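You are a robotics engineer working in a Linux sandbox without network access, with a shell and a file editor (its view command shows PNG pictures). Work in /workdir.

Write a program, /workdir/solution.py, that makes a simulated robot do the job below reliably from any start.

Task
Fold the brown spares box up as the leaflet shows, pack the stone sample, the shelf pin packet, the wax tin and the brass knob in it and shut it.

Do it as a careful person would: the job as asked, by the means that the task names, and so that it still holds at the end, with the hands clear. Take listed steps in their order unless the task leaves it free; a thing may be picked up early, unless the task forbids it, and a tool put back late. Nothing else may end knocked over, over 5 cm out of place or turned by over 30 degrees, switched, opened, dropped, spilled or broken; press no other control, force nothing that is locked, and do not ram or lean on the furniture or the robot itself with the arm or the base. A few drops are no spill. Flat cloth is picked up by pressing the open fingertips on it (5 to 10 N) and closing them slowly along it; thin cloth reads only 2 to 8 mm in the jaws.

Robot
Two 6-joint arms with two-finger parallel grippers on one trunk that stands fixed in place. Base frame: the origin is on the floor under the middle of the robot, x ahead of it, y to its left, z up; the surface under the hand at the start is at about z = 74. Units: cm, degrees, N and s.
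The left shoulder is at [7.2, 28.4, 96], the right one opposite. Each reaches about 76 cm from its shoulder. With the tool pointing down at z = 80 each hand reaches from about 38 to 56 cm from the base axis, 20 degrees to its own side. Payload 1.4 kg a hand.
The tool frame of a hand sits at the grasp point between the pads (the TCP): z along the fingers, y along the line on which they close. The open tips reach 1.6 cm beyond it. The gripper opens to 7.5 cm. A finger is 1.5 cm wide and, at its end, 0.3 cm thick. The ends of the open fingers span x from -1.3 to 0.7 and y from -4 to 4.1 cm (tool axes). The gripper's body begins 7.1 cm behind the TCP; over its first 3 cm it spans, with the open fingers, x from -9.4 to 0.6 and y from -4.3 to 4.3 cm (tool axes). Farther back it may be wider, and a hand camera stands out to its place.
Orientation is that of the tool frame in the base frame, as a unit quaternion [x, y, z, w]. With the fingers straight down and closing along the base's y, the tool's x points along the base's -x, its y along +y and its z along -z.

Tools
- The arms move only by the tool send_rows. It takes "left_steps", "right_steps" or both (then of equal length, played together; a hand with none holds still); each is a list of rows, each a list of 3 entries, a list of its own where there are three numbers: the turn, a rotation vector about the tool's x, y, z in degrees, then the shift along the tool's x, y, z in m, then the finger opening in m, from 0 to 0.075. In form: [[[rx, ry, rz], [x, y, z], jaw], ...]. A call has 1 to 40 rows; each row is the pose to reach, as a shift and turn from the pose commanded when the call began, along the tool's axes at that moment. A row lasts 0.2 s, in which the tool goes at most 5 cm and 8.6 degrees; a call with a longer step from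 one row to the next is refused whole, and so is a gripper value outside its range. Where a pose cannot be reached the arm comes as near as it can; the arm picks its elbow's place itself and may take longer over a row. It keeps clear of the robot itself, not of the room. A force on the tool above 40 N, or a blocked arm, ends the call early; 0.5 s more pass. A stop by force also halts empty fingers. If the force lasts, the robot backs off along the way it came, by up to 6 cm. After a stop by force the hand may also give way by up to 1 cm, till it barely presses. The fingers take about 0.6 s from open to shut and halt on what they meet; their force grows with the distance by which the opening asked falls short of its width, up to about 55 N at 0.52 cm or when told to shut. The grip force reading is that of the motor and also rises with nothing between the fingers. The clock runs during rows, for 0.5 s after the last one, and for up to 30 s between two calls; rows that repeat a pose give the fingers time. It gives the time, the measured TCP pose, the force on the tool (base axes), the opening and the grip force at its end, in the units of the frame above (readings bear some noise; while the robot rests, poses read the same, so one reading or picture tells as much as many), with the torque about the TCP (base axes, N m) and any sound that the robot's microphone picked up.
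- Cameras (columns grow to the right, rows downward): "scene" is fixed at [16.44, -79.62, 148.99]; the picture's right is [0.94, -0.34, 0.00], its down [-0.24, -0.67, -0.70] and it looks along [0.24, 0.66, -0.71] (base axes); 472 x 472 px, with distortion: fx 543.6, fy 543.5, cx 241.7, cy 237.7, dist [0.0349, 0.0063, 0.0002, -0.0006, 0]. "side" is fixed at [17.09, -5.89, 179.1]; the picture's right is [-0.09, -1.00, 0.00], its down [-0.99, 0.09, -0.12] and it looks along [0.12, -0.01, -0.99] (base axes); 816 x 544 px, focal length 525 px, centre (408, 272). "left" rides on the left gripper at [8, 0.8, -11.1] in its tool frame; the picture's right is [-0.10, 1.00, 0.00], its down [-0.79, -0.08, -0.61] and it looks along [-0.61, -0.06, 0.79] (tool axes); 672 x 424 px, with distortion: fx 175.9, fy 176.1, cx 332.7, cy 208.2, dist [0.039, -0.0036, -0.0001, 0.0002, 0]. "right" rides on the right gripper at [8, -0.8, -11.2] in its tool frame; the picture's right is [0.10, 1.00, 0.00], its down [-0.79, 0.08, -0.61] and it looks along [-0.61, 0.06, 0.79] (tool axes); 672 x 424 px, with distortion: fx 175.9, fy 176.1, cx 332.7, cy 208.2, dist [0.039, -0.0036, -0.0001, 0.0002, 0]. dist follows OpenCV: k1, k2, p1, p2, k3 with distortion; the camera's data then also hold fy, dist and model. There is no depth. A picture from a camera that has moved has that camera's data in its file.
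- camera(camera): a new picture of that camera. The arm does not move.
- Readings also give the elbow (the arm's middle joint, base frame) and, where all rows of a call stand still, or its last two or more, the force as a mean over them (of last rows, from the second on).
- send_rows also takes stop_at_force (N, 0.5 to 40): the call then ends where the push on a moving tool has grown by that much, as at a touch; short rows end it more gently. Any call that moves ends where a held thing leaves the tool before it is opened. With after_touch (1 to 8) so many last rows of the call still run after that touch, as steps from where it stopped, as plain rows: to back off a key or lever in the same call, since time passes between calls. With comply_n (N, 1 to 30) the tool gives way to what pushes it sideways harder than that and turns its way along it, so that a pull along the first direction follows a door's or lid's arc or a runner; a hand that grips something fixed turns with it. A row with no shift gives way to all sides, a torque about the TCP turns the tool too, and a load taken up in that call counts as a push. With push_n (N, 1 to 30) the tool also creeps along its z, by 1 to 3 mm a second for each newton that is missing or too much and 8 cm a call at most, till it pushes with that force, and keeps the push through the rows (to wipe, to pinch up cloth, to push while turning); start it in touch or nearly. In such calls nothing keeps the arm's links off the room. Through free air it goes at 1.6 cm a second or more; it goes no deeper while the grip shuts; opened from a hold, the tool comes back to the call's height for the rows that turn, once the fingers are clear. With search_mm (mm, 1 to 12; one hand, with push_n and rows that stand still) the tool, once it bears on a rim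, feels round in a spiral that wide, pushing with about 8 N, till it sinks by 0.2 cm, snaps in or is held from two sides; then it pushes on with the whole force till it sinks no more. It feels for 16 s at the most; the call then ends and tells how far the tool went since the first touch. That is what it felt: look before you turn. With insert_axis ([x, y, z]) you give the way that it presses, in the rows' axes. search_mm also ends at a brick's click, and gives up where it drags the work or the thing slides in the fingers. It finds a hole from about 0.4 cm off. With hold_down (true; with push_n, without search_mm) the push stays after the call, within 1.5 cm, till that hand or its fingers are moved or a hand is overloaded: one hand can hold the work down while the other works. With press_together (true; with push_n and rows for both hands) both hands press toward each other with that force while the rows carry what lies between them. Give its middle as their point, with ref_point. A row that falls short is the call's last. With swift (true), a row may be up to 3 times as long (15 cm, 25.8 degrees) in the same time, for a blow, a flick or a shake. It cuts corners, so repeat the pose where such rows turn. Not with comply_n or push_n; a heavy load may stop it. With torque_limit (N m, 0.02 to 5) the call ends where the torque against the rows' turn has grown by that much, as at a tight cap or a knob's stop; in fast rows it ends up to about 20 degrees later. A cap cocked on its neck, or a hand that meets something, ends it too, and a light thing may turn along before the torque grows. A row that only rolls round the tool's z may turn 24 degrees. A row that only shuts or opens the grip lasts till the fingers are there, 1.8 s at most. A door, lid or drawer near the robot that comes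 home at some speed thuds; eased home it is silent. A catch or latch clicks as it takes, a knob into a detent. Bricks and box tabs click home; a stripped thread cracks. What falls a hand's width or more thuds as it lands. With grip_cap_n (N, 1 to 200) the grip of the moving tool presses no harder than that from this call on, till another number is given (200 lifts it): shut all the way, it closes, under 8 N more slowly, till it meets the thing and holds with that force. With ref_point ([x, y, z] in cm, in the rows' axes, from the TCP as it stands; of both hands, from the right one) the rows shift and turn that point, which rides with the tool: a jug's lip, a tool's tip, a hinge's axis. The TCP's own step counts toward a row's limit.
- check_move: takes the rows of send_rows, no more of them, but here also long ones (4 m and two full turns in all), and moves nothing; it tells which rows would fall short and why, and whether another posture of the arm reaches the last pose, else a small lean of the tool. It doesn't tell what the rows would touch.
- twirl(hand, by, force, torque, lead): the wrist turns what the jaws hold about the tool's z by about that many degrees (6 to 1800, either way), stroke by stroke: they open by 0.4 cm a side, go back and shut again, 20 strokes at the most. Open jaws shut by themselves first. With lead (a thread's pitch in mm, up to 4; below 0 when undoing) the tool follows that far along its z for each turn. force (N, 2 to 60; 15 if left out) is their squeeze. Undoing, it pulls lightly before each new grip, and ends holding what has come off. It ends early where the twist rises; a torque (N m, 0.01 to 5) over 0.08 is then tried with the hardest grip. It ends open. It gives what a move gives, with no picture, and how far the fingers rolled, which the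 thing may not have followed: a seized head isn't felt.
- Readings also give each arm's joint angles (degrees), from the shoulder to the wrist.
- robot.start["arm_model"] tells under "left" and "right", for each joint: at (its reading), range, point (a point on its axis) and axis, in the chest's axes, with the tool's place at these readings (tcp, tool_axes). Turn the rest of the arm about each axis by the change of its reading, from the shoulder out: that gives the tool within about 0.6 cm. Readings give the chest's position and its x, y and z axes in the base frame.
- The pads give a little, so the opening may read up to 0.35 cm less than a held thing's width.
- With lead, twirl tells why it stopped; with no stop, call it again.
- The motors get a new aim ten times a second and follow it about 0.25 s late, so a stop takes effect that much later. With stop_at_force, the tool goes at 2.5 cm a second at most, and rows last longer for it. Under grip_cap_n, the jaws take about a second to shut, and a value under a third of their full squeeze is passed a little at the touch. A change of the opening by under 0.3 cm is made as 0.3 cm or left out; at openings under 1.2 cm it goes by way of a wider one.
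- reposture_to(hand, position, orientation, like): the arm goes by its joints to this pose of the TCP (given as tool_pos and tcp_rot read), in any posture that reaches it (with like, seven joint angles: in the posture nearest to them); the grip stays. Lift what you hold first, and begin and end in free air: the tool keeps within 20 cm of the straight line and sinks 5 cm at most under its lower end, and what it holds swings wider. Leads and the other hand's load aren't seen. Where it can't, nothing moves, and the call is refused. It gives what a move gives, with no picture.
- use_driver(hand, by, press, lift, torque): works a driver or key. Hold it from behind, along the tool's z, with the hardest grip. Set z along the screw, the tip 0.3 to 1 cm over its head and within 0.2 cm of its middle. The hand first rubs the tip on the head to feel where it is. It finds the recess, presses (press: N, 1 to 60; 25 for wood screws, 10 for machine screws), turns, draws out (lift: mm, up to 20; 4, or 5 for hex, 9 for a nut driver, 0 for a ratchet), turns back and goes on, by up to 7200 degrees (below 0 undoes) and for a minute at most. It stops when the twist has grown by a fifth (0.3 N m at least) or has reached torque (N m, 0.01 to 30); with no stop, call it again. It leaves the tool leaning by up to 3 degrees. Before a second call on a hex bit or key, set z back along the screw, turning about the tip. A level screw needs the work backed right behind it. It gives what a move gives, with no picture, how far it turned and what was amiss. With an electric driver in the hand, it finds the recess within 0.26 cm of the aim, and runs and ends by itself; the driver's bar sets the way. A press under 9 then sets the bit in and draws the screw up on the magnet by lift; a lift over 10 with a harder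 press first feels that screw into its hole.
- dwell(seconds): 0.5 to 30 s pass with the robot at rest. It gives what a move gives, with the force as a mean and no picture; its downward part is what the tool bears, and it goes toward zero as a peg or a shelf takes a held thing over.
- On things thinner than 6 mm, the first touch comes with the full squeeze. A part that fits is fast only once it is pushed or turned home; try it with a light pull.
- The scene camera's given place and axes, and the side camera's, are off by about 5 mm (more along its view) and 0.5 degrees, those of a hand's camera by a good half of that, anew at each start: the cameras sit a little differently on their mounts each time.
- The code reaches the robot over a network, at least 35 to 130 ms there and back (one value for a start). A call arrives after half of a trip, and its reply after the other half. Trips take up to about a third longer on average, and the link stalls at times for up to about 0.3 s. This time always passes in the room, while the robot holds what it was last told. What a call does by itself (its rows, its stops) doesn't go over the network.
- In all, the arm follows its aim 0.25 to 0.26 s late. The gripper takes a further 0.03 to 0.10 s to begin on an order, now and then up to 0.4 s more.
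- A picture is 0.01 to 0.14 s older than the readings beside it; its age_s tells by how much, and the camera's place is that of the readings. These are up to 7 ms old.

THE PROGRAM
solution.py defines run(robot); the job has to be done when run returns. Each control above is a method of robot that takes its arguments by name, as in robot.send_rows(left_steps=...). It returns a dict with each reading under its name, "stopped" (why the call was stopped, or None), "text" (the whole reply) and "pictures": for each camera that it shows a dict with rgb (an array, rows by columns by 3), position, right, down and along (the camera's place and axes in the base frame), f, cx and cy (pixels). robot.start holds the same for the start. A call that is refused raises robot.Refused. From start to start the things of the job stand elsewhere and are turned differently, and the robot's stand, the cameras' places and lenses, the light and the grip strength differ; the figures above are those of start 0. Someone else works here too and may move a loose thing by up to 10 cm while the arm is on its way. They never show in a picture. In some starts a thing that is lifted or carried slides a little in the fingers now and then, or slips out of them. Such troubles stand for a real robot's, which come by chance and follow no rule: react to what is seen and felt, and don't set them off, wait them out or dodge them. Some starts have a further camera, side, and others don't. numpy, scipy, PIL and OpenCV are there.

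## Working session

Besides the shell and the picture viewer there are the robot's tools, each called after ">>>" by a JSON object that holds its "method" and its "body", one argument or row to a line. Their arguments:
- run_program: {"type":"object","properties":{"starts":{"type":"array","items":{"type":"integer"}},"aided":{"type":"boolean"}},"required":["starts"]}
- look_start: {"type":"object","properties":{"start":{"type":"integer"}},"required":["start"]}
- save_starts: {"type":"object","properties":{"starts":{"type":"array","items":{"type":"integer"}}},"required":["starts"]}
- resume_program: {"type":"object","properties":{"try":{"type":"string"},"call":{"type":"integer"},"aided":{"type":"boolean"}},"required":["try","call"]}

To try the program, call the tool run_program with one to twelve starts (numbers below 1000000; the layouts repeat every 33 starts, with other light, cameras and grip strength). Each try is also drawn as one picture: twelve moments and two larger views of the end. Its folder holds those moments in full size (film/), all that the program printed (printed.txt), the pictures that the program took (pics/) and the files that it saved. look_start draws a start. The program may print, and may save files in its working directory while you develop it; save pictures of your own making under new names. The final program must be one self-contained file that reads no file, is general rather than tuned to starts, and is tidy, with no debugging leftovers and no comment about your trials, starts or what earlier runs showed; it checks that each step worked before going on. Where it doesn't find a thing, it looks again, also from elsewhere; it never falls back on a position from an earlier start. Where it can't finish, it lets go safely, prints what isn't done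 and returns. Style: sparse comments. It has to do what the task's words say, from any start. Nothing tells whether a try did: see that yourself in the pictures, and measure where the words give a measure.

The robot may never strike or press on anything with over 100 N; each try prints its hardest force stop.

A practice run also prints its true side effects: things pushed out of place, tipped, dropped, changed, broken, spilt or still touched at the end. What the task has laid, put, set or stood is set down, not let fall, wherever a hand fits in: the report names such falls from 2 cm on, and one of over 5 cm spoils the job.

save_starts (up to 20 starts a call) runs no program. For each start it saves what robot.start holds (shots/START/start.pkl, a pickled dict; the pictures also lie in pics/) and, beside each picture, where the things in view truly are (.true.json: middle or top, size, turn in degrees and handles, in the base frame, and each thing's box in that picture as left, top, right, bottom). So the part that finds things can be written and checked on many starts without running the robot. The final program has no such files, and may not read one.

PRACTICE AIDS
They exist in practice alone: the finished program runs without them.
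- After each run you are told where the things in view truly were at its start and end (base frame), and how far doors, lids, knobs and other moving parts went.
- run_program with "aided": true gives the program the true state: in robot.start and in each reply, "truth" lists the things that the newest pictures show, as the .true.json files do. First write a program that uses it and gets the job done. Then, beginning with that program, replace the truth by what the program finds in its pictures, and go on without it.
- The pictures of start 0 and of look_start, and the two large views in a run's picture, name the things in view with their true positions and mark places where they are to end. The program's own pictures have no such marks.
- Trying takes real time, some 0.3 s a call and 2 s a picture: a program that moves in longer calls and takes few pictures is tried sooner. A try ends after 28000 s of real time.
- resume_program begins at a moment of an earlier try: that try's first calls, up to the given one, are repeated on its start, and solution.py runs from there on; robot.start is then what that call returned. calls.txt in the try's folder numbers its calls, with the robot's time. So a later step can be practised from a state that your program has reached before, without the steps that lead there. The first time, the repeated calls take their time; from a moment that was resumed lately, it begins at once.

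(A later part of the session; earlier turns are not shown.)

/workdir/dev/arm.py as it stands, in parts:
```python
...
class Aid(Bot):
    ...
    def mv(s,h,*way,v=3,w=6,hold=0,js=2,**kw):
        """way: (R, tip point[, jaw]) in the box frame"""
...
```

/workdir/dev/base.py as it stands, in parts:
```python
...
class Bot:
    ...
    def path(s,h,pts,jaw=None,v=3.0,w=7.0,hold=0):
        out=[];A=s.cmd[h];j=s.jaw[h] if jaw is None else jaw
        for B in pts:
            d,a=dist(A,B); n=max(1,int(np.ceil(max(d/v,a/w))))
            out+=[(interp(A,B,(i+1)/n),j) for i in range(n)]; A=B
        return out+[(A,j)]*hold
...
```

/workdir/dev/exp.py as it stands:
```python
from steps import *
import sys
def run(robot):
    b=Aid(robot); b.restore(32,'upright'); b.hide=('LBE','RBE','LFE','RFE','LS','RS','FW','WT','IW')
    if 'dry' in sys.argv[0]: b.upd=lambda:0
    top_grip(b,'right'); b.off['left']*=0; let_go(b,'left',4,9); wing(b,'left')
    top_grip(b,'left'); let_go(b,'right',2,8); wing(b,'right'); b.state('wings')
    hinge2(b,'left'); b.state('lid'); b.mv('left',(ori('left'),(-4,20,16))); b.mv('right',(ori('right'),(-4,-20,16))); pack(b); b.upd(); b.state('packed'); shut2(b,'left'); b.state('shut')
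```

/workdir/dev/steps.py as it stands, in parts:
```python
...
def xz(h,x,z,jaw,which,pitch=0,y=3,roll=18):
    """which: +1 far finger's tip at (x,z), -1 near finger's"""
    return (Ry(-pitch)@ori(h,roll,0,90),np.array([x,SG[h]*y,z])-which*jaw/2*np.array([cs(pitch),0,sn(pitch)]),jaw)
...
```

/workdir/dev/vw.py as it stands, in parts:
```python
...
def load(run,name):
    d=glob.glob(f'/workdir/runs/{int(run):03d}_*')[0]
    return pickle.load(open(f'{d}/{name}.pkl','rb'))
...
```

```bash
cd /workdir; cat dev/steps.py
```

```text
from arm import *
NAME={'left':'left','right':'right'}
def calibrate(b):
    b.upd()
    for h in HANDS: b.sync(h,T(DOWN,[30,SG[h]*24,96]))
    for h in HANDS:
        g=SG[h]
        for R,p in ((ori(h,10,0,0),(-6,12,16)),(ori(h,45,-10,0),(-4,12,8)),(ori(h,20,10,45),(0,4,12)),(ori(h,0,0,90),(-4,0,10)),(ori(h,0,10,0),(3,2,10)),(ori(h,30,0,-20),(-5,8,10))):
            b.mv(h,(R,np.array(p)*[1,g,1],7.5),hold=1); b.calib(h)
        b.mv(h,(ori(h),(-5,g*22,14),0))
def hold(b,h,R,p,z=-0.6):
    b.mv(h,(R,(*p,9),0)); b.mv(h,(R,(*p,1)),(R,(*p,z)),v=2)
def release(b,h,up=10):
    P=inv(b.B)@b.at[h][0]; b.mv(h,(P[:3,:3],[*P[:2,3],up]))
def side(b,h,top=152):
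    g=SG[h]; R=ori(h,55); o=other(h); n=h+' side'
    hold(b,o,ori(o,15),(0,-g*3),-0.8); b.upd()
    f=lambda y,z,R=R:finger(h,R,(0,g*y,z),4,1)
    arc=lambda r,a0,a1:[f(10.1+r*cs(a),r*sn(a)) for a in np.linspace(a0,a1,int(abs(a1-a0)/8)+2)]
    b.mv(h,f(16.3,6),f(16.1,1)); b.mv(h,f(16,-0.25),f(14.2,-0.25),v=1); b.rep(h,'edge')
    b.mv(h,*arc(4.5,8,65),v=1); b.rep(h,'lift'); b.upd()
    b.mv(h,f(16.5,4.5),f(17,0.6),f(14,0.6),*arc(4,15,top),hold=1); b.wait(6); b.rep(h,'over')
    b.mv(h,*arc(4,130,60),f(16,9)); b.rep(h,'rest')
    release(b,o)
LR={'left':'L','right':'R'}
def grasp(z,wide,p):
    z=np.array(z,float); z/=np.linalg.norm(z); x=-np.array(wide,float); x-=z*(x@z); x/=np.linalg.norm(x)
    return T(np.c_[x,np.cross(z,x),z],p)
def on(panel,G,jaw=None,back=0,**ang):
    P=frames(ang)[panel]@G@T(None,[0,0,-back]); return (P[:3,:3],P[:3,3],jaw)
def grab_side(b,h,x=-1,s=87):
    g=SG[h]; n='s'+LR[h]; G=grasp((0,-g,0),(1,0,0),(x,g*12.8,.08)); a={n:s}
    b.mv(h,on(n,G,4,7,**a)); b.mv(h,on(n,G,4,**a),on(n,G,0,**a),hold=3,v=2,grip_cap_n=20); b.rep(h,'grab')
def let_go(b,h,jaw=3,up=7):
    P=inv(b.B)@b.at[h][0]; Q=P@T(None,[0,0,-up]); b.mv(h,(P[:3,:3],P[:3,3],jaw),(P[:3,:3],P[:3,3],jaw),(Q[:3,:3],Q[:3,3],jaw))
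def ear(b,h,e,a0,top,wait):
    g=SG[h]; n=('fe' if e<0 else 'be')+LR[h]; G=grasp((0,-g,0),(e,0,0),(e*9.4,g*13.3,.08))
    f=lambda a,j=None,back=0:on(n,G,j,back,**{n:a,'s'+LR[h]:87})
    if e<0:
        R,p,_=f(90,4,8); b.mv(h,(R,p,4))
    R=f(a0)[0]; b.mv(h,(R,f(-8,0,6)[1],6)); b.mv(h,(R,f(-8)[1],6),(R,f(a0)[1],3),f(a0,0),hold=3,v=2,grip_cap_n=20); b.rep(h,'grip')
    b.mv(h,*[f(a) for a in np.linspace(a0,top,int((top-a0)/6.5)+2)[1:]],w=7); b.rep(h,'top'); b.wait(wait)
    b.mv(h,*[f(a) for a in np.linspace(top,.58*top,11)[1:]],w=7); let_go(b,h,2.5); b.rep(h,'rest')
def about(R,p): p=np.array(p,float); return T(R,p-R@p)
def side_pose(h,x,s,D=np.eye(4),pitch=0,jaw=0,back=0):
    g=SG[h]; n='s'+LR[h]; P=D@frames({n:s})[n]@grasp((sn(pitch),-g*cs(pitch),0),(1,0,0),(x,g*12.6,.08))@T(None,[0,0,-back]); return (P[:3,:3],P[:3,3],jaw)
def tool_pitch(b,h): z=(inv(b.B)@b.now(h))[:3,2]; return round(np.degrees(np.arctan2(z[0],-z[2])),1)
def front(b,o,top=55):
    f=lambda a=0,**k:side_pose(o,0,85,T(None,[a/8,0,min(a/25,1)])@about(Ry(-a),(-6.95,0,0)),-12,**k)
    b.mv(o,f(jaw=4,back=7)); b.mv(o,f(jaw=4),f(),hold=3,v=2,grip_cap_n=200); b.upd()
    b.mv(o,*[f(a) for a in np.linspace(5,top,11)]); b.wait(4); b.rep(o,'tip')
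    b.mv(o,*[f(a) for a in np.linspace(top,3,11)]); b.mv(o,f(3,jaw=3),hold=2); b.upd()
    b.mv(o,side_pose(o,0,85,jaw=3),side_pose(o,0,85),hold=3,grip_cap_n=40); b.mv(o,side_pose(o,0,85,back=-.6)); b.upd(); b.rep(o,'held')
    b.state('front')
def xz(h,x,z,jaw,which,pitch=0,y=3,roll=18):
    """which: +1 far finger's tip at (x,z), -1 near finger's"""
    return (Ry(-pitch)@ori(h,roll,0,90),np.array([x,SG[h]*y,z])-which*jaw/2*np.array([cs(pitch),0,sn(pitch)]),jaw)
def precrease(b,h):
    g=SG[h]; b.hide=('LBE','RBE')
    near=lambda x,z,j=7.4:xz(h,x,z,j,-1)
    b.mv(h,(near(0,0)[0],(-10,g*12,13),7.4),near(-18.3,9),near(-18.3,2.3)); b.rep(h,'behind')
    up=lambda a:near(-6.95-10.6*cs(a),10.7*sn(a)-np.interp(a,[20,62],[1.4,3.0]))
    b.mv(h,*[up(a) for a in range(22,95,8)],v=1.5); b.rep(h,'up')
    f=lambda fw,lean,j=0,r=2.3,D=5.25:xz(h,-6.95-D*cs(fw)+r*sn(lean),.1+D*sn(fw)+r*cs(lean),j,0,-lean)
    b.mv(h,near(-6.6,7.65,0),js=1.0,hold=2,grip_cap_n=200); b.rep(h,'pinch')
    for fw,lean in ((100,15),(100,30),(80,32),(55,36),(30,40),(4,42)):
        b.mv(h,f(fw,lean,D=4.8),v=1); b.rep(h,f'{fw} {lean}')
    b.wait(3); b.rep(h,'fold'); b.pic(h,'p1')
    b.mv(h,f(15,25),f(25,10),f(25,10,3),hold=1); b.mv(h,f(25,10,3,7.5)); b.upd(); b.rep(h,'free'); b.pic(h,'p2')
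def roll(b,h):
    g=SG[h]; o=other(h); b.hide=('LBE','RBE')
    far=lambda x,z,xo,p=0:xz(h,x,z,float(np.clip((x-xo)/cs(p),0,7.4)),1,p)
    b.mv(h,far(-13.8,10,0),hold=2); b.mv(h,far(-13.8,6.3,0)); b.rep(h,'behind')
    b.mv(h,*[far(-6.95-8*cs(a),8*sn(a),-9) for a in range(52,114,10)],v=1,js=.8); b.upd(); b.rep(h,'raised')
    b.mv(o,side_pose(o,0,89,back=-.6)); b.upd()
    for a,xo,c in ((65,-9,-7.2),(80,-9,-7.3),(95,-8.8,-7.3),(110,-7.8,-7.1),(125,-7.3,-6.9),(140,-7.1,-6.7),(160,-7,-6.6)):
        b.trim(h,.5,1.2); b.mv(h,far(c+4*sn(a),5.4+4*cs(a),xo),v=1,js=.5); b.upd(); b.rep(h,f'b{a}')
        if a in (95,125): b.pic(h,f'f{a}')
    b.mv(h,xz(h,-6.7,1.6,0,1),hold=3,grip_cap_n=30); b.rep(h,'pinch'); print([l for l in b.last['text'].split('\n') if not l.startswith(('left','right','chest'))])
    b.off[h]*=0; let_go(b,h,3,9); b.rep(h,'free')
def hold_side(b,o,s=88):
    b.mv(o,side_pose(o,0,s,jaw=4,back=7)); b.mv(o,side_pose(o,0,s,jaw=4),side_pose(o,0,s),hold=3,v=2,grip_cap_n=40); b.mv(o,side_pose(o,0,s,back=-.6)); b.upd(); b.rep(o,'held')
def say(b): print([l for l in b.last['text'].split('\n') if not l.startswith(('left','right','chest','t:'))])
def roll2(b,h):
    g=SG[h]; b.hide=('LBE','RBE')
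    near=lambda x,z,j=7.4,p=0:xz(h,x,z,j,-1,p)
    b.mv(h,near(-13.6,10.5),hold=2); b.mv(h,near(-13.6,1.3)); b.rep(h,'behind')
    b.mv(h,*[near(-7.05-5.3*cs(a),max(1.3,5.3*sn(a)-1.2)) for a in range(30,88,8)],v=1); b.upd(); b.rep(h,'raised')
    for x,z,j,p in ((-7.3,4.4,7.4,35),(-7.3,4.4,7.4,35),(-7.4,4.2,4.6,35),(-7.3,4,4.4,18),(-7.2,3.6,4.2,4),(-7.1,2.8,3.5,0),(-7.05,2.2,2.7,0),(-7.05,1.8,1.6,0),(-7.05,1.6,.8,0)):
        b.trim(h,.8,1.6); b.mv(h,near(x,z,j,p),v=1,js=.5,grip_cap_n=30); b.upd(); b.rep(h,f'j{j} p{p}'); say(b)
        if j in (4.6,3.5): b.pic(h,f'f{int(j)}')
    b.mv(h,xz(h,-6.7,1.6,0,1),hold=3); b.rep(h,'pinch'); say(b); b.state('pinched')
    b.off[h]*=0; P=xz(h,-6.7,1.6,3,0); b.mv(h,P,hold=2); b.rep(h,'open'); b.mv(h,xz(h,-6.7,9,3,0)); b.rep(h,'free'); b.pic(h,'f5')
def back(b,o,cx=33,cy=-4,yaw=37,top=92):
    f=lambda a=0,D=np.eye(4),**k:side_pose(o,2,88,D@T(None,[0,0,min(a/25,.7)])@about(Ry(a),(6.95,0,0)),52,**k)
    b.mv(o,f(jaw=4,back=7)); b.mv(o,f(jaw=4),f(),hold=3,v=2,grip_cap_n=200); b.upd(); b.rep(o,'grip')
    D=inv(b.B)@T(Rz(yaw),[cx,cy,74]); b.mv(o,*[f(35*k,interp(np.eye(4),D,k)) for k in np.linspace(.1,1,10)],v=1.5); b.B=b.B@D; b.rep(o,'slid')
    b.mv(o,*[f(a) for a in np.linspace(40,top,9)]); b.wait(4); b.rep(o,'tip')
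    b.mv(o,*[f(a) for a in np.linspace(top,35,8)]); b.B=T(None,[4,0,0])@b.B; b.mv(o,*[f(a) for a in np.linspace(30,2,6)],hold=1); b.rep(o,'down')
    b.mv(o,f(2,jaw=3),hold=2); release(b,o,9); b.upd(); b.rep(o,'free')
def lid_grip(h,bw,jaw=0,away=0,t=-33,lid=5):
    g=SG[h]; P=frames({'back':bw-lid,'lid':lid})['lid']@grasp((sn(t),-g*cs(t),0),(1,0,0),(18.7,g*8.5,.08))@T(None,[0,0,-away]); return (P[:3,:3],P[:3,3],jaw)
def lid_up(b,h,bw):
    P=lid_grip(h,bw,5,8); b.mv(h,(ori(h,40,10),(10,19,12),5),P); b.mv(h,lid_grip(h,bw,5),v=2); b.rep(h,'at'); b.mv(h,lid_grip(h,bw),hold=3,grip_cap_n=200); b.rep(h,'pinch'); b.pic(h,'g1')
    b.mv(h,*[lid_grip(h,a) for a in np.linspace(bw,70,6)[1:]],hold=1); b.rep(h,'up'); b.B=T(None,[34,0,74]); b.mv(h,lid_grip(h,90),v=1.5,w=4,hold=1); b.trim(h); b.mv(h,lid_grip(h,90),hold=1); b.rep(h,'upright'); b.pic('scene','g2')
def flap(b,h,y=5,roll=35):
    X,Z=6.87,18.5
    near=lambda x,z,j,p=0:xz(h,X+x,Z+z,j,-1,p,y,roll)
    arc=lambda a,r=3.1:near(-r*sn(a),r*cs(a)+.3,float(np.clip(r*sn(min(a,90))+1.5,1.5,4.5)))
    P=near(2.2,3,1.5); b.mv(h,(P[0],P[1]+[0,SG[h]*9,0],1.5)); b.mv(h,P); b.rep(h,'behind')
    for A in ((0,15,30,45),(60,75,90),(105,120),(135,150)):
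        b.mv(h,*[arc(a) for a in A],v=1,js=.6); b.rep(h,f'a{A[-1]}'); print('  holder',(b.now(other(h))-b.at[other(h)][0])[:3,3]); b.trim(h,.7,1.5)
    b.pic(h,'g3')
    b.mv(h,near(-1,-2.9,2.5),near(-.3,-3,0),v=1,js=.6,hold=3); b.rep(h,'pinch'); b.off[h]*=0; b.mv(h,near(0,-3,0)); b.pic('scene','g4')
def wing(b,h,top=180):
    g=SG[h]; X=6.87
    f=lambda a,r=3.1,z=14:(Ry(-np.interp(a,[60,150],[0,20]))@ori(h,45,0,90),(X-r*sn(a),g*(9.75+r*cs(a)),z),0)
    b.mv(h,(f(0)[0],(X+2.5,g*19,19),0)); b.mv(h,f(-35,4)); b.rep(h,'behind')
    for A in ((-10,10,25,45),(60,75,90),(105,120,135),(150,165,top)):
        b.mv(h,*[f(a) for a in A],v=1); b.rep(h,f'a{A[-1]}'); print('  holder',(b.now(other(h))-b.at[other(h)][0])[:3,3])
    b.wait(4); b.pic('scene','w'+h); b.mv(h,f(160),f(130),f(100),f(70),f(60,5),(f(0)[0],(X-3,g*19,21),0),v=1.5); b.rep(h,'rest')
def top_grip(b,h,y=5.5,roll=35):
    P=xz(h,6.75,15.6,3,0,0,y,roll); b.mv(h,(P[0],P[1]+[0,SG[h]*11,8],3),(P[0],P[1]+P[0]@[0,0,-7],3)); b.mv(h,P,(P[0],P[1],0),hold=3,grip_cap_n=200); b.rep(h,'top grip')
def top_pose(h,bw,lid,jaw=0,away=0):
    P=frames({'back':bw,'lid':lid})['lid']@inv(frames({'back':90})['lid'])@T(*xz(h,6.75,15.6,0,0,0,5.5,35)[:2])@T(None,[0,0,-away]); return (P[:3,:3],P[:3,3],jaw)
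def hinge(b,h,top=66):
    b.B=T(None,[39,0,74]); b.mv(h,top_pose(h,85,5),v=1.5); b.rep(h,'out')
    for l in (25,45,top): b.mv(h,*[top_pose(h,90,a) for a in np.linspace(l-15,l,4)]); b.rep(h,f'l{l}')
    b.wait(3); b.pic('scene','h1')
    b.mv(h,*[top_pose(h,90-44*k,top-(top-37)*k) for k in np.linspace(.1,.6,7)]); b.rep(h,'back'); b.B=T(None,[36.5,0,74])
    b.mv(h,*[top_pose(h,90-44*k,top-(top-37)*k) for k in np.linspace(.7,1,4)],v=1.5,hold=1); b.rep(h,'back')
    b.mv(h,top_pose(h,46,37,7),js=.7,hold=1); b.rep(h,'open'); p=top_pose(h,46,37)[1]; R=ori(h,45,0,90); b.mv(h,(R,p+[0,1.5*SG[h],4.2],7),(R,p+[0,10*SG[h],4.5],7)); b.upd(); b.rep(h,'free'); b.pic('scene','h2')
def stop(b,o):
    f=lambda x,z:xz(o,x,z,0,0,20,6,40)
    b.mv(o,(f(0,0)[0],(-9,SG[o]*17,12),0),f(-8.6,7),f(-8.4,2.2),f(-7.5,2.2)); b.rep(o,'stop')
def shut(b,h):
    g=SG[h]
    def f(bw,lid,s,gap=.5,y=7):
        p=(frames({'back':bw,'lid':lid})['lid']@[12.2+s,g*y,-gap,1])[:3]; return (ori(h,np.interp(bw+lid,[100,170],[50,30]),0,90),p,0)
    b.mv(h,(f(0,0,0)[0],(13,g*20,17),0),f(38,30,7,2.5,16)); b.mv(h,f(38,30,7,2.5)); b.rep(h,'behind')
    for A in (((45,32),(55,35),(65,38)),((75,40),(85,42),(90,46)),((90,52),(90,58),(90,64)),((90,68),(90,72),(90,76)),((90,80),(90,84)),((90,88),(90,92))):
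        b.mv(h,*[f(bw,l,np.interp(l,[40,90],[7,10])) for bw,l in A],v=1); b.rep(h,str(A[-1])); say(b)
        if A[-1][1] in (64,76): b.pic(other(h),f's{A[-1][1]}')
    b.mv(h,f(90,90,10,2),f(90,90,11.5,2,2)); b.rep(h,'off'); b.pic(other(h),'s3')
    b.mv(h,f(90,90,11.5,-.3,2),v=1,hold=2); b.rep(h,'press'); say(b); b.mv(h,f(90,90,11.5,8,2)); b.wait(5); b.rep(h,'end'); b.pic('scene','s4')
def wall_grip(b,o,y=6):
    f=lambda z,j:xz(o,-6.65,z,j,0,0,y,35)
    b.mv(o,(f(0,0)[0],(-6.65,SG[o]*17,13),5),f(9,5)); b.mv(o,f(2.8,5),f(2.8,0),hold=3,v=2,grip_cap_n=30); b.rep(o,'wall')
def flap_pose(h,bw,lid,fl,jaw=0,away=0,y=3.5,roll=22):
    P=frames({'back':bw,'lid':lid,'flap':fl})['flap']@inv(frames({'back':90})['flap'])@T(*xz(h,6.87,19.6,0,0,0,y,roll)[:2])@T(None,[0,0,-away]); return (P[:3,:3],P[:3,3],jaw)
def hinge2(b,h,top=66,fold=120):
    o=other(h); b.B=T(None,[39,0,74]); b.mv(h,top_pose(h,85,5),v=1.5); b.rep(h,'out')
    b.mv(h,*[top_pose(h,90,a) for a in np.linspace(10,top,10)]); b.wait(3); b.rep(h,'hinge')
    b.mv(h,*[top_pose(h,90-30*k,top-(top-40)*k) for k in np.linspace(.1,.6,6)]); b.B=T(None,[36,0,74])
    b.mv(h,*[top_pose(h,90-30*k,top-(top-40)*k) for k in np.linspace(.7,1,4)],v=1.5,hold=1); b.rep(h,'back'); wall_grip(b,o)
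    b.mv(h,top_pose(h,60,40,1.2),flap_pose(h,60,40,0,1.2),flap_pose(h,60,40,0),hold=3,v=2); b.rep(h,'flap'); 
    f=lambda k,**kw:flap_pose(h,60-25*k,40-22*k,fold*k,**kw)
    for K in ((.1,.2,.3,.4,.5),(.6,.7,.8,.9,1)): b.mv(h,*[f(k) for k in K]); b.rep(h,f'k{K[-1]}')
    b.wait(3); b.pic('scene','h1'); b.mv(h,*[flap_pose(h,35+9*k,18+14*k,fold*(1-.42*k)) for k in (.25,.5,.75,1)]); b.rep(h,'back')
    b.mv(h,flap_pose(h,44,32,.58*fold,2.5),flap_pose(h,44,32,.58*fold,2.5,6)); let_go(b,o,3,8); b.upd(); b.rep(h,'free'); b.pic('scene','h2')
ITEMS={'stone sample':('left',0,90,(2.3,4.4),25,5),'wax tin':('right',0,90,(2.3,-4.8),15,5),'shelf pin packet':('left',0,0,(-2.9,3.8),8,5.4),'brass knob':('right',0,0,(-2.9,-3.8),15,3.4)}
def pack(b):
    for n,(h,_,yaw,xy,cap,w) in ITEMS.items():
        t=b.truth[n]; p=(inv(b.B)@[*t['centre'],1])[:3]; by=np.degrees(np.arctan2(b.B[1,0],b.B[0,0])); o=other(h)
        a=(t['yaw']-by+90+SG[h]*40+90)%180-90-SG[h]*40 if 'tin' not in n and 'knob' not in n else 0
        R=Rz(a)@DOWN; b.mv(h,(R,(p[0],p[1],14),7.5)); b.mv(h,(R,(p[0],p[1],.45),7.5),hold=1); b.trim(h); b.mv(h,(R,(p[0],p[1],.45),7.5),(R,(p[0],p[1],.45),0),hold=4,grip_cap_n=cap); b.rep(h,n)
        b.off[h]*=0; Q=ori(h,0,0,yaw); b.mv(h,(R,(p[0],p[1],9),0),(Q,(xy[0]-1.5,xy[1],9),0),(Q,(*xy,4),0),hold=1); b.trim(h); b.mv(h,(Q,(*xy,.55),0),v=1.5,hold=1); b.rep(h,'down')
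        b.mv(h,(Q,(*xy,.55),w+.9),hold=2); b.mv(h,(Q,(xy[0],xy[1],8),w+.9),(Q,(-4,SG[h]*20,14),w+.9)); b.off[h]*=0; print(n,(inv(b.B)@[*b.truth[n]['centre'],1])[:3])
def shut2(b,h):
    g=SG[h]; o=other(h)
    def f(bw,lid,s=10.5,gap=.45,y=2.5):
        p=(frames({'back':bw,'lid':lid})['lid']@[12.2+s,g*y,-gap,1])[:3]; return (ori(h,45,np.interp(bw+lid,[80,120],[8,-8]),90),p,0)
    t=lambda x,z:xz(o,x,z,0,0,32,1,50)
    b.mv(h,(f(0,0)[0],(14,g*20,17),0),f(40,30,10.5,2.5,16)); b.mv(h,f(40,30,10.5,2.5)); b.rep(h,'behind')
    for A in (((45,32),(55,35),(65,38)),((75,40),(85,42),(90,46)),((90,52),(90,58),(90,64))):
        b.mv(h,*[f(bw,l) for bw,l in A],v=1); b.rep(h,str(A[-1]))
    b.upd(); b.trim(h); b.mv(h,f(90,64),hold=1); b.rep(h,'hold')
    b.mv(o,(t(0,0)[0],(-10,-g*12,14),0),t(-9.5,10.5)); b.pic(o,'s1')
    for x,z in ((-7,9.2),(-5.8,8.6),(-5.2,8.5)): b.mv(o,t(x,z),v=1); b.rep(o,f'tuck {x}'); b.trim(o,.7,1.2)
    b.pic(o,'s2')
    for l,x,z in ((70,-5.5,7.4),(76,-5.8,6.4)):
        b.rows({h:b.plan(h,[(T(None,b.off[h])@b.B@T(*f(90,l)[:2]),0)],.4,6,0),o:b.plan(o,[(T(None,b.off[o])@b.B@T(*t(x,z)[:2]),0)],.4,6,0)}); b.rep(o,f'l{l}')
    b.mv(h,f(90,79),hold=1); b.rep(h,'79'); b.off[o]*=0; b.mv(o,t(-9,7.5),(t(0,0)[0],(-9,-g*14,12),0)); b.pic(o,'s3')
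    for l in (85,90,93): b.mv(h,f(90,l),v=1,hold=1); b.rep(h,f'{l}')
    b.off[h]*=0; b.mv(h,f(90,90,10.5,12)); b.wait(1); b.rep(h,'off'); b.wait(20); b.rep(h,'end'); b.pic(o,'s4')
```

```bash
cd /workdir; cat dev/arm.py; cat dev/base.py; cat dev/model.py
```

```text
from base import *
from flatfit import *
from scipy.optimize import least_squares
DOWN=Ry(180); TIP=T(None,[0,0,1.6]); SG={'left':1,'right':-1}
def other(h): return 'left' if h=='right' else 'right'
class Cal:
    """x: joint offsets (6), camera shift (3) and turn (3), base shift (3) and yaw."""
    def __init__(s,kin): s.kin=kin; s.x=np.zeros(16); s.obs=[]
    def base(s,x): o=s.kin.pt[0]; return T(None,o+x[12:15])@T(Rz(x[15]))@T(None,-o)
    def mount(s,x): return T(rv(np.radians(x[9:12])),x[6:9])
    def tool(s,q,M,x=None):
        x=s.x if x is None else x
        return s.base(x)@s.kin.fk(q+x[:6])@inv(s.kin.fk(q))@M
    def cam(s,q,M,Tc,x=None):
        x=s.x if x is None else x
        return s.tool(q,M,x)@inv(M)@Tc@s.mount(x)
    def fit(s):
        sd=np.r_[1,1,1,4,4,4,[.25]*3,[.3]*3,[1.5]*3,1]
        def res(x):
            r=[]
            for q,M,Tc,Tt in s.obs:
                P=s.cam(q,M,Tc,x); r+=[(P[:3,3]-Tt[:3,3])/.1,np.degrees(logR(P[:3,:3]@Tt[:3,:3].T))/.25]
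            return np.r_[np.concatenate(r),x/sd]
        o=least_squares(res,s.x); s.x=o.x; return o.fun[:-16].reshape(-1,6).std(0)
import functools
from scipy.spatial import cKDTree
@functools.lru_cache(None)
def grip_pts(jaw):
    P=[]
    for d in np.arange(0,7.01,0.5):
        lo=-min(9.4,0.6+0.85*d+max(0,d-4.5)*2.1)
        for x in np.linspace(lo,0.7,int((0.7-lo)/0.6)+2):
            for sg in (1,-1): P+=[[x,sg*jaw/2,-d],[x,sg*(jaw/2+0.3+0.26*d),-d]]
    n=len(P)
    P+=[[x,y,z] for x in np.linspace(-9.4,.7,9) for y in np.linspace(-4.3,4.3,7) for z in (-8,-10.5)]
    P+=[[-4.4+2.9*np.cos(a),2.9*np.sin(a),z] for a in np.arange(0,6.2,.6) for z in np.arange(-11,-21,-1.5)]
    P+=[[x,0,-14] for x in range(-1,8)]+[[x,y,z] for x,z in ((7,-14),(10,-14),(8.6,-12.4),(8.6,-15.4)) for y in (-2,0,2)]
    return np.array(P),n
BODY=np.array([[8.9,0,-13.8,2.3]]+[[x,y,-6.6,4.3] for x in (-8.4,-2) for y in (-3.5,0,3.5)]+[[-4.4,0,z,3.4] for z in range(-12,-22,-3)]+[[x,0,-14,1.4] for x in (0,3,6)]+[[0,0,-1,2.5]])
def room(P,kin,q):
    W=np.r_[BODY[:,:3]@P[:3,:3].T+P[:3,3],kin.fk(q,True)[2][3:5]]; d=np.c_[W[:,0]-15.4,np.maximum(79.6-W[:,2],W[:,2]-85.5)]
    return (np.linalg.norm(np.maximum(d,0),axis=1)+np.minimum(d.max(1),0)-np.r_[BODY[:,3],5.6,5.1]).min()
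LAG=np.array([.07,.2,.23,.7,.55,.65])
class Aid(Bot):
    ff=1
    def __init__(s,robot):
        Bot.__init__(s,robot); s.cal={h:Cal(s.kin[h]) for h in HANDS}; s.B=None; s.at={}; s.dirn={h:np.zeros(6) for h in HANDS}; s.off={h:np.zeros(3) for h in HANDS}; s.qc={h:s.q(h) for h in HANDS}
    def boxT(s):
        t=s.truth['brown spares box']; return T(Rz(t['yaw']+90),[*t['centre'][:2],74.0])
    def upd(s):
        B=s.boxT()
        s.B=B
    def now(s,h): return s.cal[h].tool(s.q(h),s.meas(h))@TIP
    def tip(s,h): return (inv(s.B)@s.now(h))[:3,3]
    def calib(s,h,name=None):
        c=Cam(s.pic(h,name)); M=s.meas(h); q=s.q(h); C=s.cal[h]
        Tt,n,sd=fit_flat(c,s.boxT(),C.cam(q,M,c.T))
        if n>70: C.obs.append((q,M,c.T,Tt)); print('cal',h,n,C.fit()) if len(C.obs)>5 else C.fit()
    def solve(s,h,P,q):
        C=s.cal[h]; k=s.kin[h]; rng=k.rng; k.rng=rng+C.x[:6,None]+[1,-1]
        q,e=k.ik(inv(C.base(C.x))@P@inv(TIP),q+C.x[:6]); k.rng=rng
        return q-C.x[:6],e
    def plan(s,h,way,v,w,hold,js=2):
        A,ja=s.at.get(h,(s.now(h),s.jaw[h])); out=[]; q=qp=s.qc[h]
        for B,jb in way:
            jb=ja if jb is None else jb
            d,a=dist(A,B); n=max(1,int(np.ceil(max(d/v,a/w,abs(jb-ja)/js))))
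            for i in range(n):
                P=interp(A,B,(i+1)/n); q,e=s.solve(h,P,q)
                if e>0.05: print('UNREACH',h,(inv(s.B)@P)[:3,3],q,e); raise SystemExit
                W=grip_pts(jb)[0]@P[:3,:3].T+P[:3,3]
                if room(P,s.kin[h],q)<.8: print('PLATFORM',h,(inv(s.B)@P)[:3,3],round(room(P,s.kin[h],q),1))
                if W[:,2].min()<73.3: print('TABLE',h,(inv(s.B)@P)[:3,3],W[:,2].min())
                o=other(h); Po,jo=s.at.get(o,(s.now(o),s.jaw[o]))
                gap=cKDTree(grip_pts(jo)[0]@Po[:3,:3].T+Po[:3,3]).query(W)[0].min()
                if gap<2.5: print('NEAR',h,(inv(s.B)@P)[:3,3],round(gap,1))
                dq=q-qp; qp=q; s.dirn[h]=np.clip(s.dirn[h]+dq/0.15,-1,1)
                out.append((s.kin[h].fk(q+s.ff*LAG*s.dirn[h]),ja+(jb-ja)*(i+1)/n))
            A,ja=B,jb
        s.at[h]=(A,ja); s.qc[h]=q
        return out+out[-1:]*hold
    def mv(s,h,*way,v=3,w=6,hold=0,js=2,**kw):
        """way: (R, tip point[, jaw]) in the box frame"""
        s.want=s.B@T(way[-1][0],way[-1][1])
        way=[(T(None,s.off[h])@s.B@T(x[0],x[1]),x[2] if len(x)>2 else None) for x in way]
        r=s.rows({h:s.plan(h,way,v,w,hold,js)},**kw)
        e=np.linalg.norm(s.err(h)[0])
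        if e>3: print('BIGERR',h,s.err(h)[0],[l for l in r['text'].split('\n') if not l.startswith(('left_','right_','chest','t:')) and 'allow' not in l])
        if 'out of reach' in r['text'] or r['stopped']: print('ABORT',[l for l in r['text'].split('\n') if 'reach' in l]); s.pic('scene','abort'); raise SystemExit
        return r
    def trim(s,h,gain=1.0,lim=2.0):
        o=s.off[h]+gain*(s.want-s.now(h))[:3,3]; s.off[h]=o*min(1,lim/np.linalg.norm(o))
    def sync(s,h,P):
        s.repose(h,P); s.qc[h]=s.q(h); s.at.pop(h,None)
    def F(s,h): return (s.B[:3,:3].T@s.force(h)).round()
    def A(s): return ' '.join(a for a in s.angles().split() if abs(int(a.split(':')[1]))>2 and a.split(':')[0] not in s.hide)
    hide=()
    def rep(s,h,tag=''):
        t=s.truth['brown spares box']; snd=[l for l in s.last['text'].split('\n') if 'sound' in l or 'click' in l or 'heard' in l]
        print(tag,h[0],s.tip(h).round(1),'e',(s.B[:3,:3].T@(s.now(h)-s.want)[:3,3]).round(1),round(s.last[h+'_gripper_width'],1),s.F(h).astype(int),t['centre'][:2],int(t['yaw']),t['tilt'],'|',s.A(),*snd)
    def wait(s,t): s.n+=1; s.note(s.r.dwell(seconds=t))
    KEYS=('off','cmd','jaw','cal','B','n','at','qc','truth')
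    def state(s,name): pickle.dump({k:getattr(s,k) for k in s.KEYS},open(name+'.st','wb')); print('STATE',name,'call',s.n)
    def restore(s,run,name):
        import glob
        s.__dict__.update(pickle.load(open(glob.glob(f'/workdir/runs/{run:03d}_*')[0]+f'/{name}.st','rb')))
        s.kin={h:s.cal[h].kin for h in HANDS}; s.note(s.r.start)
def ang(b,n): return b.truth.get(n,{}).get('now',np.nan)
def ori(h,roll=0,pitch=0,yaw=0):
    """roll: wrist leans to the hand's own side; pitch: wrist leans to the robot; yaw: body swings inward"""
    g=SG[h]; return Rx(-g*roll)@Ry(-pitch)@Rz(-g*yaw)@DOWN
def finger(h,R,p,jaw,which):
    """waypoint putting the inner face's tip of the finger on the hand's own side (which=1) or the far side (-1) at p"""
    return (R,np.array(p,float)-R@[0,which*SG[h]*jaw/2,0],jaw)
cs=lambda a:np.cos(np.radians(a)); sn=lambda a:np.sin(np.radians(a))
import numpy as np, time, pickle, json, os
from kin import *
np.set_printoptions(precision=2,suppress=True,linewidth=170)
HANDS=('left','right')
def interp(A,B,f):
    return T(rv(f*logR(B[:3,:3]@A[:3,:3].T))@A[:3,:3],A[:3,3]+f*(B[:3,3]-A[:3,3]))
def dist(A,B):
    return np.linalg.norm(A[:3,3]-B[:3,3]),np.degrees(np.linalg.norm(logR(B[:3,:3]@A[:3,:3].T)))
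class Bot:
    def __init__(s,robot):
        s.r=robot; s.last=robot.start; s.log=[]
        am=robot.start.get('arm_model') or pickle.load(open('/workdir/shots/5/start.pkl','rb'))['arm_model']
        s.kin={h:Kin(am[h],np.array(robot.start['chest position'])) for h in HANDS}
        s.cmd={h:s.meas(h) for h in HANDS}; s.jaw={h:round(robot.start[h+'_gripper_width'],1) for h in HANDS}
        s.n=0; s.truth={}; s.note(robot.start)
        ck=None
    def note(s,r):
        if 'left_tool_pos' in r: s.last=r
        for l in r.get('text','').split('\n'):
            if l and not l.startswith(('left','right','chest','t:','stopped')) and r is not s.r.start: print('>>',l[:150])
        for t in r.get('truth',[]) or []: s.truth[t['name'].replace('brown spares box ','')]=t
        return r
    def meas(s,h): return T(Rot.from_quat(s.last[h+'_tcp_rot']).as_matrix(),s.last[h+'_tool_pos'])
    def q(s,h): return np.array(s.last[h+'_joint angles'])[IDX]
    def force(s,h): return np.array(s.last[h+'_force'])
    def repose(s,h,P):
        s.n+=1
        r=s.note(s.r.reposture_to(hand=h,position=P[:3,3].tolist(),orientation=Rot.from_matrix(P[:3,:3]).as_quat().tolist()))
        s.cmd[h]=P.copy(); return r
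    def rows(s,paths,**kw):
        n=max(len(p) for p in paths.values())
        for a in range(0,n,40):
            arg={};end={}
            for h,p in paths.items():
                C=s.cmd[h]; rows=[]
                for i in range(a,min(n,a+40)):
                    P,j=p[min(i,len(p)-1)]; D=inv(C)@P
                    rows.append([np.degrees(logR(D[:3,:3])).tolist(),(D[:3,3]/100).tolist(),float(np.clip(j,0,7.5))/100])
                arg[h+'_steps']=rows; end[h]=(P,j)
            s.n+=1
            r=s.note(s.r.send_rows(**arg,**kw))
            for h,(P,j) in end.items(): s.cmd[h]=P.copy(); s.jaw[h]=j
            s.log.append(dict(n=s.n,cmd={h:s.cmd[h].copy() for h in HANDS},r={k:v for k,v in r.items() if k!='pictures'}))
            if r['stopped']:
                print('STOP',r['stopped'])
                for h in paths: s.cmd[h]=s.meas(h)
                if 'left the tool' in r['stopped']:
                    k=a+int(r['stopped'].split('row ')[1].split()[0])-1
                    return s.rows({h:p[min(k,len(p)-1):] for h,p in paths.items()},**kw)
                break
        return r
    def path(s,h,pts,jaw=None,v=3.0,w=7.0,hold=0):
        out=[];A=s.cmd[h];j=s.jaw[h] if jaw is None else jaw
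        for B in pts:
            d,a=dist(A,B); n=max(1,int(np.ceil(max(d/v,a/w))))
            out+=[(interp(A,B,(i+1)/n),j) for i in range(n)]; A=B
        return out+[(A,j)]*hold
    def go(s,h,*pts,jaw=None,v=3.0,w=7.0,hold=0,**kw):
        return s.rows({h:s.path(h,pts,jaw,v,w,hold)},**kw)
    def err(s,h,P=None):
        P=s.cmd[h] if P is None else P; M=s.meas(h)
        return M[:3,3]-P[:3,3],np.degrees(logR(M[:3,:3]@P[:3,:3].T))
    def pic(s,c,name=None):
        s.n+=1
        r=s.note(s.r.camera(camera=c)); p=r['pictures'][c]
        if name: pickle.dump(dict(p=p,cam=c,last={k:v for k,v in s.last.items() if k!='pictures'},truth=dict(s.truth)),open(name+'.pkl','wb'))
        return p
    def angles(s):
        return ' '.join(f"{''.join(w[0] for w in n.split()).upper() if len(n.split())>1 else n}:{t['now']:.0f}" for n,t in s.truth.items() if 'now' in t)
    def save(s): pickle.dump(s.log,open('log.pkl','wb'))
import numpy as np
from kin import *
# box frame: origin under the floor's middle, X from the front wall to the lid, Y across (+Y = 'L'), Z up
TH=0.16
def mir(p): return [(x,-y) for x,y in p][::-1]
def sym(p): return list(p)+mir(p)
_side=[(-6.75,10.1),(6.75,10.1),(6.75,15.3),(-6.75,15.3)]
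_fe=[(-6.75,10.4),(-6.75,15.15),(-10.7,15.15),(-12.6,14.2),(-12.6,10.4)]
_be=[(6.75,10.4),(12.45,10.4),(12.45,14.2),(10.55,15.15),(6.75,15.15)]
_wing=[(12.7,9.75),(24.85,9.75),(23.2,14.2),(17.6,14.2),(15.9,13.35),(14.4,12.35),(13.3,11.25),(12.85,10.5)]
# name: parent, outline, hinge point, hinge axis
PANELS={
 'floor':(None,sym([(6.95,10.1),(-6.95,10.1)]),None,None),
 'sL':('floor',_side,(0,10.1),(1,0)),
 'sR':('floor',mir(_side),(0,-10.1),(-1,0)),
 'feL':('sL',_fe,(-6.75,12),(0,1)),
 'feR':('sR',mir(_fe),(-6.75,-12),(0,1)),
 'beL':('sL',_be,(6.75,12),(0,-1)),
 'beR':('sR',mir(_be),(6.75,-12),(0,-1)),
 'front':('floor',sym([(-6.95,10.1),(-12.2,10.1)]),(-6.95,0),(0,1)),
 'top':('front',sym([(-12.2,9.9),(-12.7,9.9)]),(-12.2,0),(0,1)),
 'inner':('top',sym([(-12.7,9.9),(-17.7,9.6)]),(-12.7,0),(0,1)),
 'back':('floor',sym([(12.2,10.1),(6.95,10.1)]),(6.95,0),(0,-1)),
 'lid':('back',sym([(25.4,9.75),(12.2,9.75)]),(12.2,0),(0,-1)),
 'wL':('lid',_wing,(18,9.75),(1,0)),
 'wR':('lid',mir(_wing),(18,-9.75),(-1,0)),
 'flap':('lid',sym([(29.85,8.1),(25.4,9.25)]),(25.4,0),(0,-1)),
}
def frames(ang):
    F={}
    for n,(par,_,pt,ax) in PANELS.items():
        if par is None: F[n]=np.eye(4); continue
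        R=rv(np.radians(ang.get(n,0))*np.array([*ax,0.])); p=np.array([*pt,TH/2])
        F[n]=F[par]@T(R,p-R@p)
    return F
def on_hinge(a,b):
    for n,(par,poly,pt,ax) in PANELS.items():
        if par is None: continue
        nrm=np.array([ax[1],-ax[0]])
        if abs((a-pt)@nrm)<0.02 and abs((b-pt)@nrm)<0.02:
            t=np.array(poly)@ax; m=(a+b)/2@ax
            if t.min()<m<t.max(): return n
def edge_points(step=0.7):
    out=[]
    for n,(par,poly,_,_) in PANELS.items():
        P=np.array(poly,float)
        for a,b in zip(P,np.roll(P,-1,0)):
            L=np.linalg.norm(b-a); d=(b-a)/L; k=max(1,int(L/step))
            for i in range(k):
                p=a+(b-a)*(i+.5)/k
                out.append((n,p,np.array([d[1],-d[0]]),on_hinge(p-.01*d,p+.01*d)))
    return out
```

```bash
cd /workdir; python3 - <<'E'
s=open('dev/steps.py').read()
s=s.replace("b.mv(o,t(-9,7.5),(t(0,0)[0],(-9,-g*14,12),0))","b.mv(o,t(-7.4,7.6),(xz(o,0,0,0,0,15,1,50)[0],(-7,-g*14,12),0))")
open('dev/steps.py','w').write(s)
E
cat dev/dry.py; python3 dev/dry.py | grep -E "UNREACH|PLATFORM|NEAR|TABLE|STEP|Error|STATE" | head -30
```

```text
# dry run of exp.run on an ideal robot: checks reach only
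import sys,pickle,numpy as np
sys.path.insert(0,'/workdir/dev')
import arm,base
from kin import *
class Fake:
    def __init__(s): s.start=pickle.load(open('/workdir/shots/23/start.pkl','rb'))
def patch():
    A=arm.Aid
    def rows(s,paths,**kw):
        s.t=getattr(s,'t',0)+0.2*max(len(p) for p in paths.values())+.5
        for h,p in paths.items():
            C=s.cmd[h]
            for P,j in p:
                d,a=base.dist(C,P); C=P
                if d>5 or a>8.6: print('STEP',h,d,a)
            s.cmd[h]=P; s.jaw[h]=j
        return dict(stopped=None,text='')
    A.rows=rows; A.meas=lambda s,h:s.cmd[h] if hasattr(s,'cmd') else T(Rot.from_quat(s.last[h+'_tcp_rot']).as_matrix(),s.last[h+'_tool_pos'])
    A.q=lambda s,h:s.qc[h] if hasattr(s,'qc') else np.array(s.last[h+'_joint angles'])[IDX]
    A.rep=lambda s,h,tag='':print(tag,h,s.qc[h].round(),end='\n') if '-v' in sys.argv else None
    A.pic=lambda *a,**k:None; A.wait=lambda *a:None; A.state=lambda *a:None
patch()
import exp
exp.run(Fake()); print('dry ok')
```

>>> {"method": "resume_program", "body": {
  "try": "032_start23",
  "call": 161,
  "aided": true
}}

```text
start 23: the program ran to its end; ended at 448 s after 45 calls; force stops 1, the hardest at 68 N; side effects: sp stone is still touched; picture: runs/034_start23/film.png
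truly, at the start (base frame, cm): brown spares box middle [39.1, 3.3, 74.1], turned -87.0 degrees; stone sample middle [30.2, 27.3, 74.9], turned 141.0 degrees; brown spares box inside top [39.2, 3.3, 74.2], turned -87.0 degrees; shelf pin packet middle [42.7, 30.9, 74.9], turned -20.0 degrees; wax tin middle [51.6, -18.9, 74.9], turned -76.0 degrees; brass knob middle [42.5, -22.5, 75.0], turned 91.0 degrees; brown spares box left side middle [38.5, 16.0, 74.1], turned to 0.0 degrees (shut 90.0, open 0.0); brown spares box left front ear middle [28.9, 15.5, 74.1], turned to -0.0 degrees (shut 90.0, open 0.0); brown spares box left back ear middle [48.0, 16.4, 74.1], turned to 0.0 degrees (shut 90.0, open 0.0); brown spares box front wall middle [29.5, 2.9, 74.1], turned to -0.0 degrees (shut 90.0, open 0.0); brown spares box wall top middle [26.7, 2.7, 74.1], turned to -0.0 degrees (shut 90.0, open 0.0); brown spares box back wall middle [48.7, 3.7, 74.1], turned to -0.0 degrees (shut 90.0, open 0.0); brown spares box inner wall middle [23.9, 2.6, 74.1], turned to -0.0 degrees (shut 90.0, open 0.0); brown spares box left lid wing middle [57.7, 15.9, 74.1], turned to 0.0 degrees (shut 90.0, open 0.0); brown spares box lid middle [57.9, 4.1, 74.1], turned to 0.0 degrees (shut 90.0, open 0.0); brown spares box right side middle [39.7, -9.4, 74.1], turned to 0.0 degrees (shut 90.0, open 0.0)
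truly, at the end (base frame, cm): brown spares box middle [36.3, 0.0, 74.1], turned -91.0 degrees; stone sample middle [30.4, 27.1, 74.9], turned 141.0 degrees; brown spares box inside top [36.5, 0.0, 74.2], turned -91.0 degrees; shelf pin packet middle [42.7, 30.9, 74.9], turned -20.0 degrees; wax tin middle [51.6, -18.9, 74.9], turned -76.0 degrees; brass knob middle [42.5, -22.5, 75.0], turned 91.0 degrees; brown spares box left side middle [36.6, 10.2, 76.7], turned to 88.7 degrees (shut 90.0, open 0.0); brown spares box right side middle [36.1, -10.1, 76.7], turned to 88.7 degrees (shut 90.0, open 0.0); brown spares box left front ear middle [29.8, 7.4, 76.7], turned to 89.6 degrees (shut 90.0, open 0.0); brown spares box right lid wing middle [47.5, -10.0, 84.5], turned to 88.5 degrees (shut 90.0, open 0.0); brown spares box right back ear middle [43.1, -7.5, 76.7], turned to 85.3 degrees (shut 90.0, open 0.0); brown spares box wall top middle [29.6, 0.2, 79.4], turned to 73.7 degrees (shut 90.0, open 0.0); brown spares box left back ear middle [43.4, 7.3, 76.7], turned to 85.3 degrees (shut 90.0, open 0.0); brown spares box inner wall middle [29.9, 0.2, 76.9], turned to 104.9 degrees (shut 90.0, open 0.0); brown spares box front wall middle [29.4, 0.2, 76.7], turned to 89.6 degrees (shut 90.0, open 0.0); brown spares box left lid wing middle [47.9, 9.5, 84.5], turned to 90.7 degrees (shut 90.0, open 0.0)
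truly, parts that move: brown spares box left side turns from 90 (shut) to 0 (open) degrees: 0 at the start, 0 to 89.2 on the way, 88.7 at the end; brown spares box left front ear turns from 90 (shut) to 0 (open) degrees: -0 at the start, -0 to 89.8 on the way, 89.6 at the end; brown spares box left back ear turns from 90 (shut) to 0 (open) degrees: 0 at the start, 0 to 90 on the way, 85.3 at the end; brown spares box front wall turns from 90 (shut) to 0 (open) degrees: -0 at the start, -0 to 89.7 on the way, 89.6 at the end; brown spares box wall top turns from 90 (shut) to 0 (open) degrees: -0 at the start, -0 to 76.5 on the way, 73.7 at the end; brown spares box back wall turns from 90 (shut) to 0 (open) degrees: -0 at the start, -0 to 90.5 on the way, 60.8 at the end; brown spares box inner wall turns from 90 (shut) to 0 (open) degrees: -0 at the start, -0 to 105.5 on the way, 104.9 at the end; brown spares box left lid wing turns from 90 (shut) to 0 (open) degrees: 0 at the start, 0 to 156.8 on the way, 90.7 at the end
LLW:87 lid:10
  holder [-0.69 -0.3   0.34]
a135 l [ 3.9  8.1 13.4] e [-0.8  0.5 -0.6] 0.0 [2 0 0] [32.7, 0.0] -92 1 | BW:78 LLW:124 lid:12
  holder [-0.07 -0.27  0.36]
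a180 l [ 6.2  7.1 13.5] e [-0.6  0.4 -0.5] 0.0 [-5  2 -1] [33.5, 0.3] -92 1 | BW:79 LLW:156 lid:11
  holder [ 0.35 -0.13  0.48]
>> taken
rest l [ 4.1 19.1 20.9] e [ 0.2  0.1 -0.1] 0.0 [-3 -1 -2] [33.6, 0.3] -92 1 | BW:80 LLW:91 lid:10
top grip l [ 6.9  5.6 15.5] e [ 0.2  0.1 -0.1] 0.1 [-4  2 -1] [33.1, 0.2] -91 1 | BW:81 LLW:91 lid:8
behind r [  8.7 -13.1  14.6] e [-0.4 -0.1  0.6] 0.0 [-1  0  1] [33.1, 0.1] -90 1 | BW:81 LLW:91 lid:8
a45 r [  5.3 -12.6  14.2] e [ 0.7 -0.7  0.2] 0.0 [ 6 -3 -1] [31.7, 0.5] -91 0 | BW:81 LLW:91 lid:8 RLW:16
  holder [-0.63  0.37 -0.25]
a90 r [  3.7 -10.4  14.2] e [-0.1 -0.6  0.2] 0.0 [ 4 -2  0] [31.6, 0.7] -91 0 | BW:80 LLW:91 lid:8 RLW:71
  holder [-0.7   0.45 -0.24]
a135 r [ 4.  -8.2 14. ] e [-0.7 -0.6  0. ] 0.0 [2 0 0] [32.5, 0.6] -90 0 | BW:79 LLW:91 lid:11 RLW:118
  holder [-0.1   0.48 -0.26]
a180 r [ 6.1 -7.1 14. ] e [-0.7 -0.4 -0. ] 0.0 [-4 -1 -2] [33.5, 0.3] -89 0 | BW:80 LLW:91 lid:11 RLW:152
  holder [ 0.4   0.34 -0.19]
>> taken
rest r [  3.8 -19.   21.5] e [-0.1 -0.   0.5] 0.0 [-4  0 -1] [33.4, 0.2] -89 0 | BW:81 LLW:91 lid:10 RLW:89
STATE wings call 185
out l [ 7.1  5.6 15.6] e [-0.1  0.1  0. ] 0.1 [-6  1  0] [38.0, -0.2] -90 1 | BW:80 LLW:91 lid:9 RLW:89
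hinge l [-2.6  5.6  9.3] e [-0.1  0.1 -0.1] 0.1 [1 0 3] [38.6, 0.2] -92 0 | BW:90 LLW:91 lid:66 RLW:89
back l [ 7.8  5.6 14.7] e [0.2 0.1 0. ] 0.1 [-3  2  0] [36.0, -0.1] -90 1 | BW:61 LLW:91 lid:40 RLW:89
wall r [-6.7 -5.8  3.3] e [-0.1  0.2  0.5] 0.6 [-1 -1  2] [36.1, -0.1] -91 1 | BW:61 LLW:91 lid:39 RLW:89
flap l [ 7.1  3.4 18.7] e [ 0.  -0.1  0.1] 0.1 [-4  2  0] [36.1, -0.1] -91 1 | BW:61 LLW:91 lid:41 RLW:89
k0.5 l [12.4  3.4 17.1] e [-0.4 -0.1 -0.4] 0.1 [0 0 2] [36.2, 0.0] -91 1 | BW:61 LLW:91 lid:50 RLW:89 LF:50
k1 l [18.1  3.6 13.6] e [ 0.   0.1 -0.1] 0.1 [-2  0  3] [36.3, 0.2] -91 1 | BW:61 LLW:91 lid:37 RLW:89 LF:114
>> taken
back l [13.2  3.2 17.5] e [ 0.2 -0.3  0.4] 0.1 [ 1 -1  0] [36.4, 0.0] -91 1 | BW:61 LLW:91 lid:37 RLW:89 LF:68
free l [ 8.  6. 20.] e [14.7 16.7 10.7] 2.5 [ 3 -2 -2] [36.3, 0.0] -91 0 | BW:61 LLW:91 lid:34 RLW:88 LF:65
>> taken
STATE lid call 201
>> stops so far: 1, the hardest at 68 N
STOP stopped in row 6 (left hand): the force on the tool passed its limit at 68 N (the readings are from after the stop); the commanded pose is now the measured one
ABORT []
>> taken
```

```bash
cd /workdir; ls runs/034_start23 runs/034_start23/film; cat runs/034_start23/calls.txt | tail -8; python3 - <<'E'
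import pickle,sys
sys.path.insert(0,'dev')
s=pickle.load(open('runs/034_start23/lid.st','rb'))
for n,t in s['truth'].items():
    if 'now' not in t: print(t)
E
```

```text
runs/034_start23:
abort.pkl
calls.txt
film
film.png
h1.pkl
h2.pkl
lid.st
pics
printed.txt
solution.py
wings.st
wleft.pkl
wright.pkl

runs/034_start23/film:
00_300s.png
01_317s.png
02_336s.png
03_346s.png
04_368s.png
05_368s.png
06_391s.png
07_415s.png
08_427s.png
09_433s.png
10_448s.png
11_448s.png
199 430.9 s send_rows
200 432.9 s send_rows
201 433.0 s camera
202 437.5 s send_rows
203 441.5 s send_rows
204 446.5 s send_rows
205 448.3 s send_rows
206 448.4 s camera
{'name': 'brown spares box', 'centre': [36.3, 0.0, 74.1], 'size': [20.2, 13.9, 0.2], 'yaw': -91.0, 'tilt': 0, 'foot_top_z': [74.0, 74.2]}
{'name': 'stone sample', 'centre': [30.2, 27.3, 74.9], 'size': [5.0, 7.0, 1.8], 'yaw': 141.0, 'tilt': 0, 'foot_top_z': [74.0, 75.8]}
{'name': 'brown spares box inside', 'top': [36.5, 0.0, 74.2], 'size': [17.6, 10.6], 'yaw': -91.0}
{'name': 'shelf pin packet', 'centre': [42.7, 30.9, 74.9], 'size': [5.4, 4.0, 1.8], 'yaw': -20.0, 'tilt': 0, 'foot_top_z': [74.0, 75.8]}
{'name': 'wax tin', 'centre': [51.6, -18.9, 74.9], 'size': [5.0, 5.0, 1.9], 'yaw': -76.0, 'tilt': 0, 'foot_top_z': [74.0, 75.9]}
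{'name': 'brass knob', 'centre': [42.5, -22.5, 75.0], 'size': [3.4, 3.4, 2.0], 'yaw': 91.0, 'tilt': 0, 'foot_top_z': [74.0, 76.0]}
```

View /workdir/runs/034_start23/film.png

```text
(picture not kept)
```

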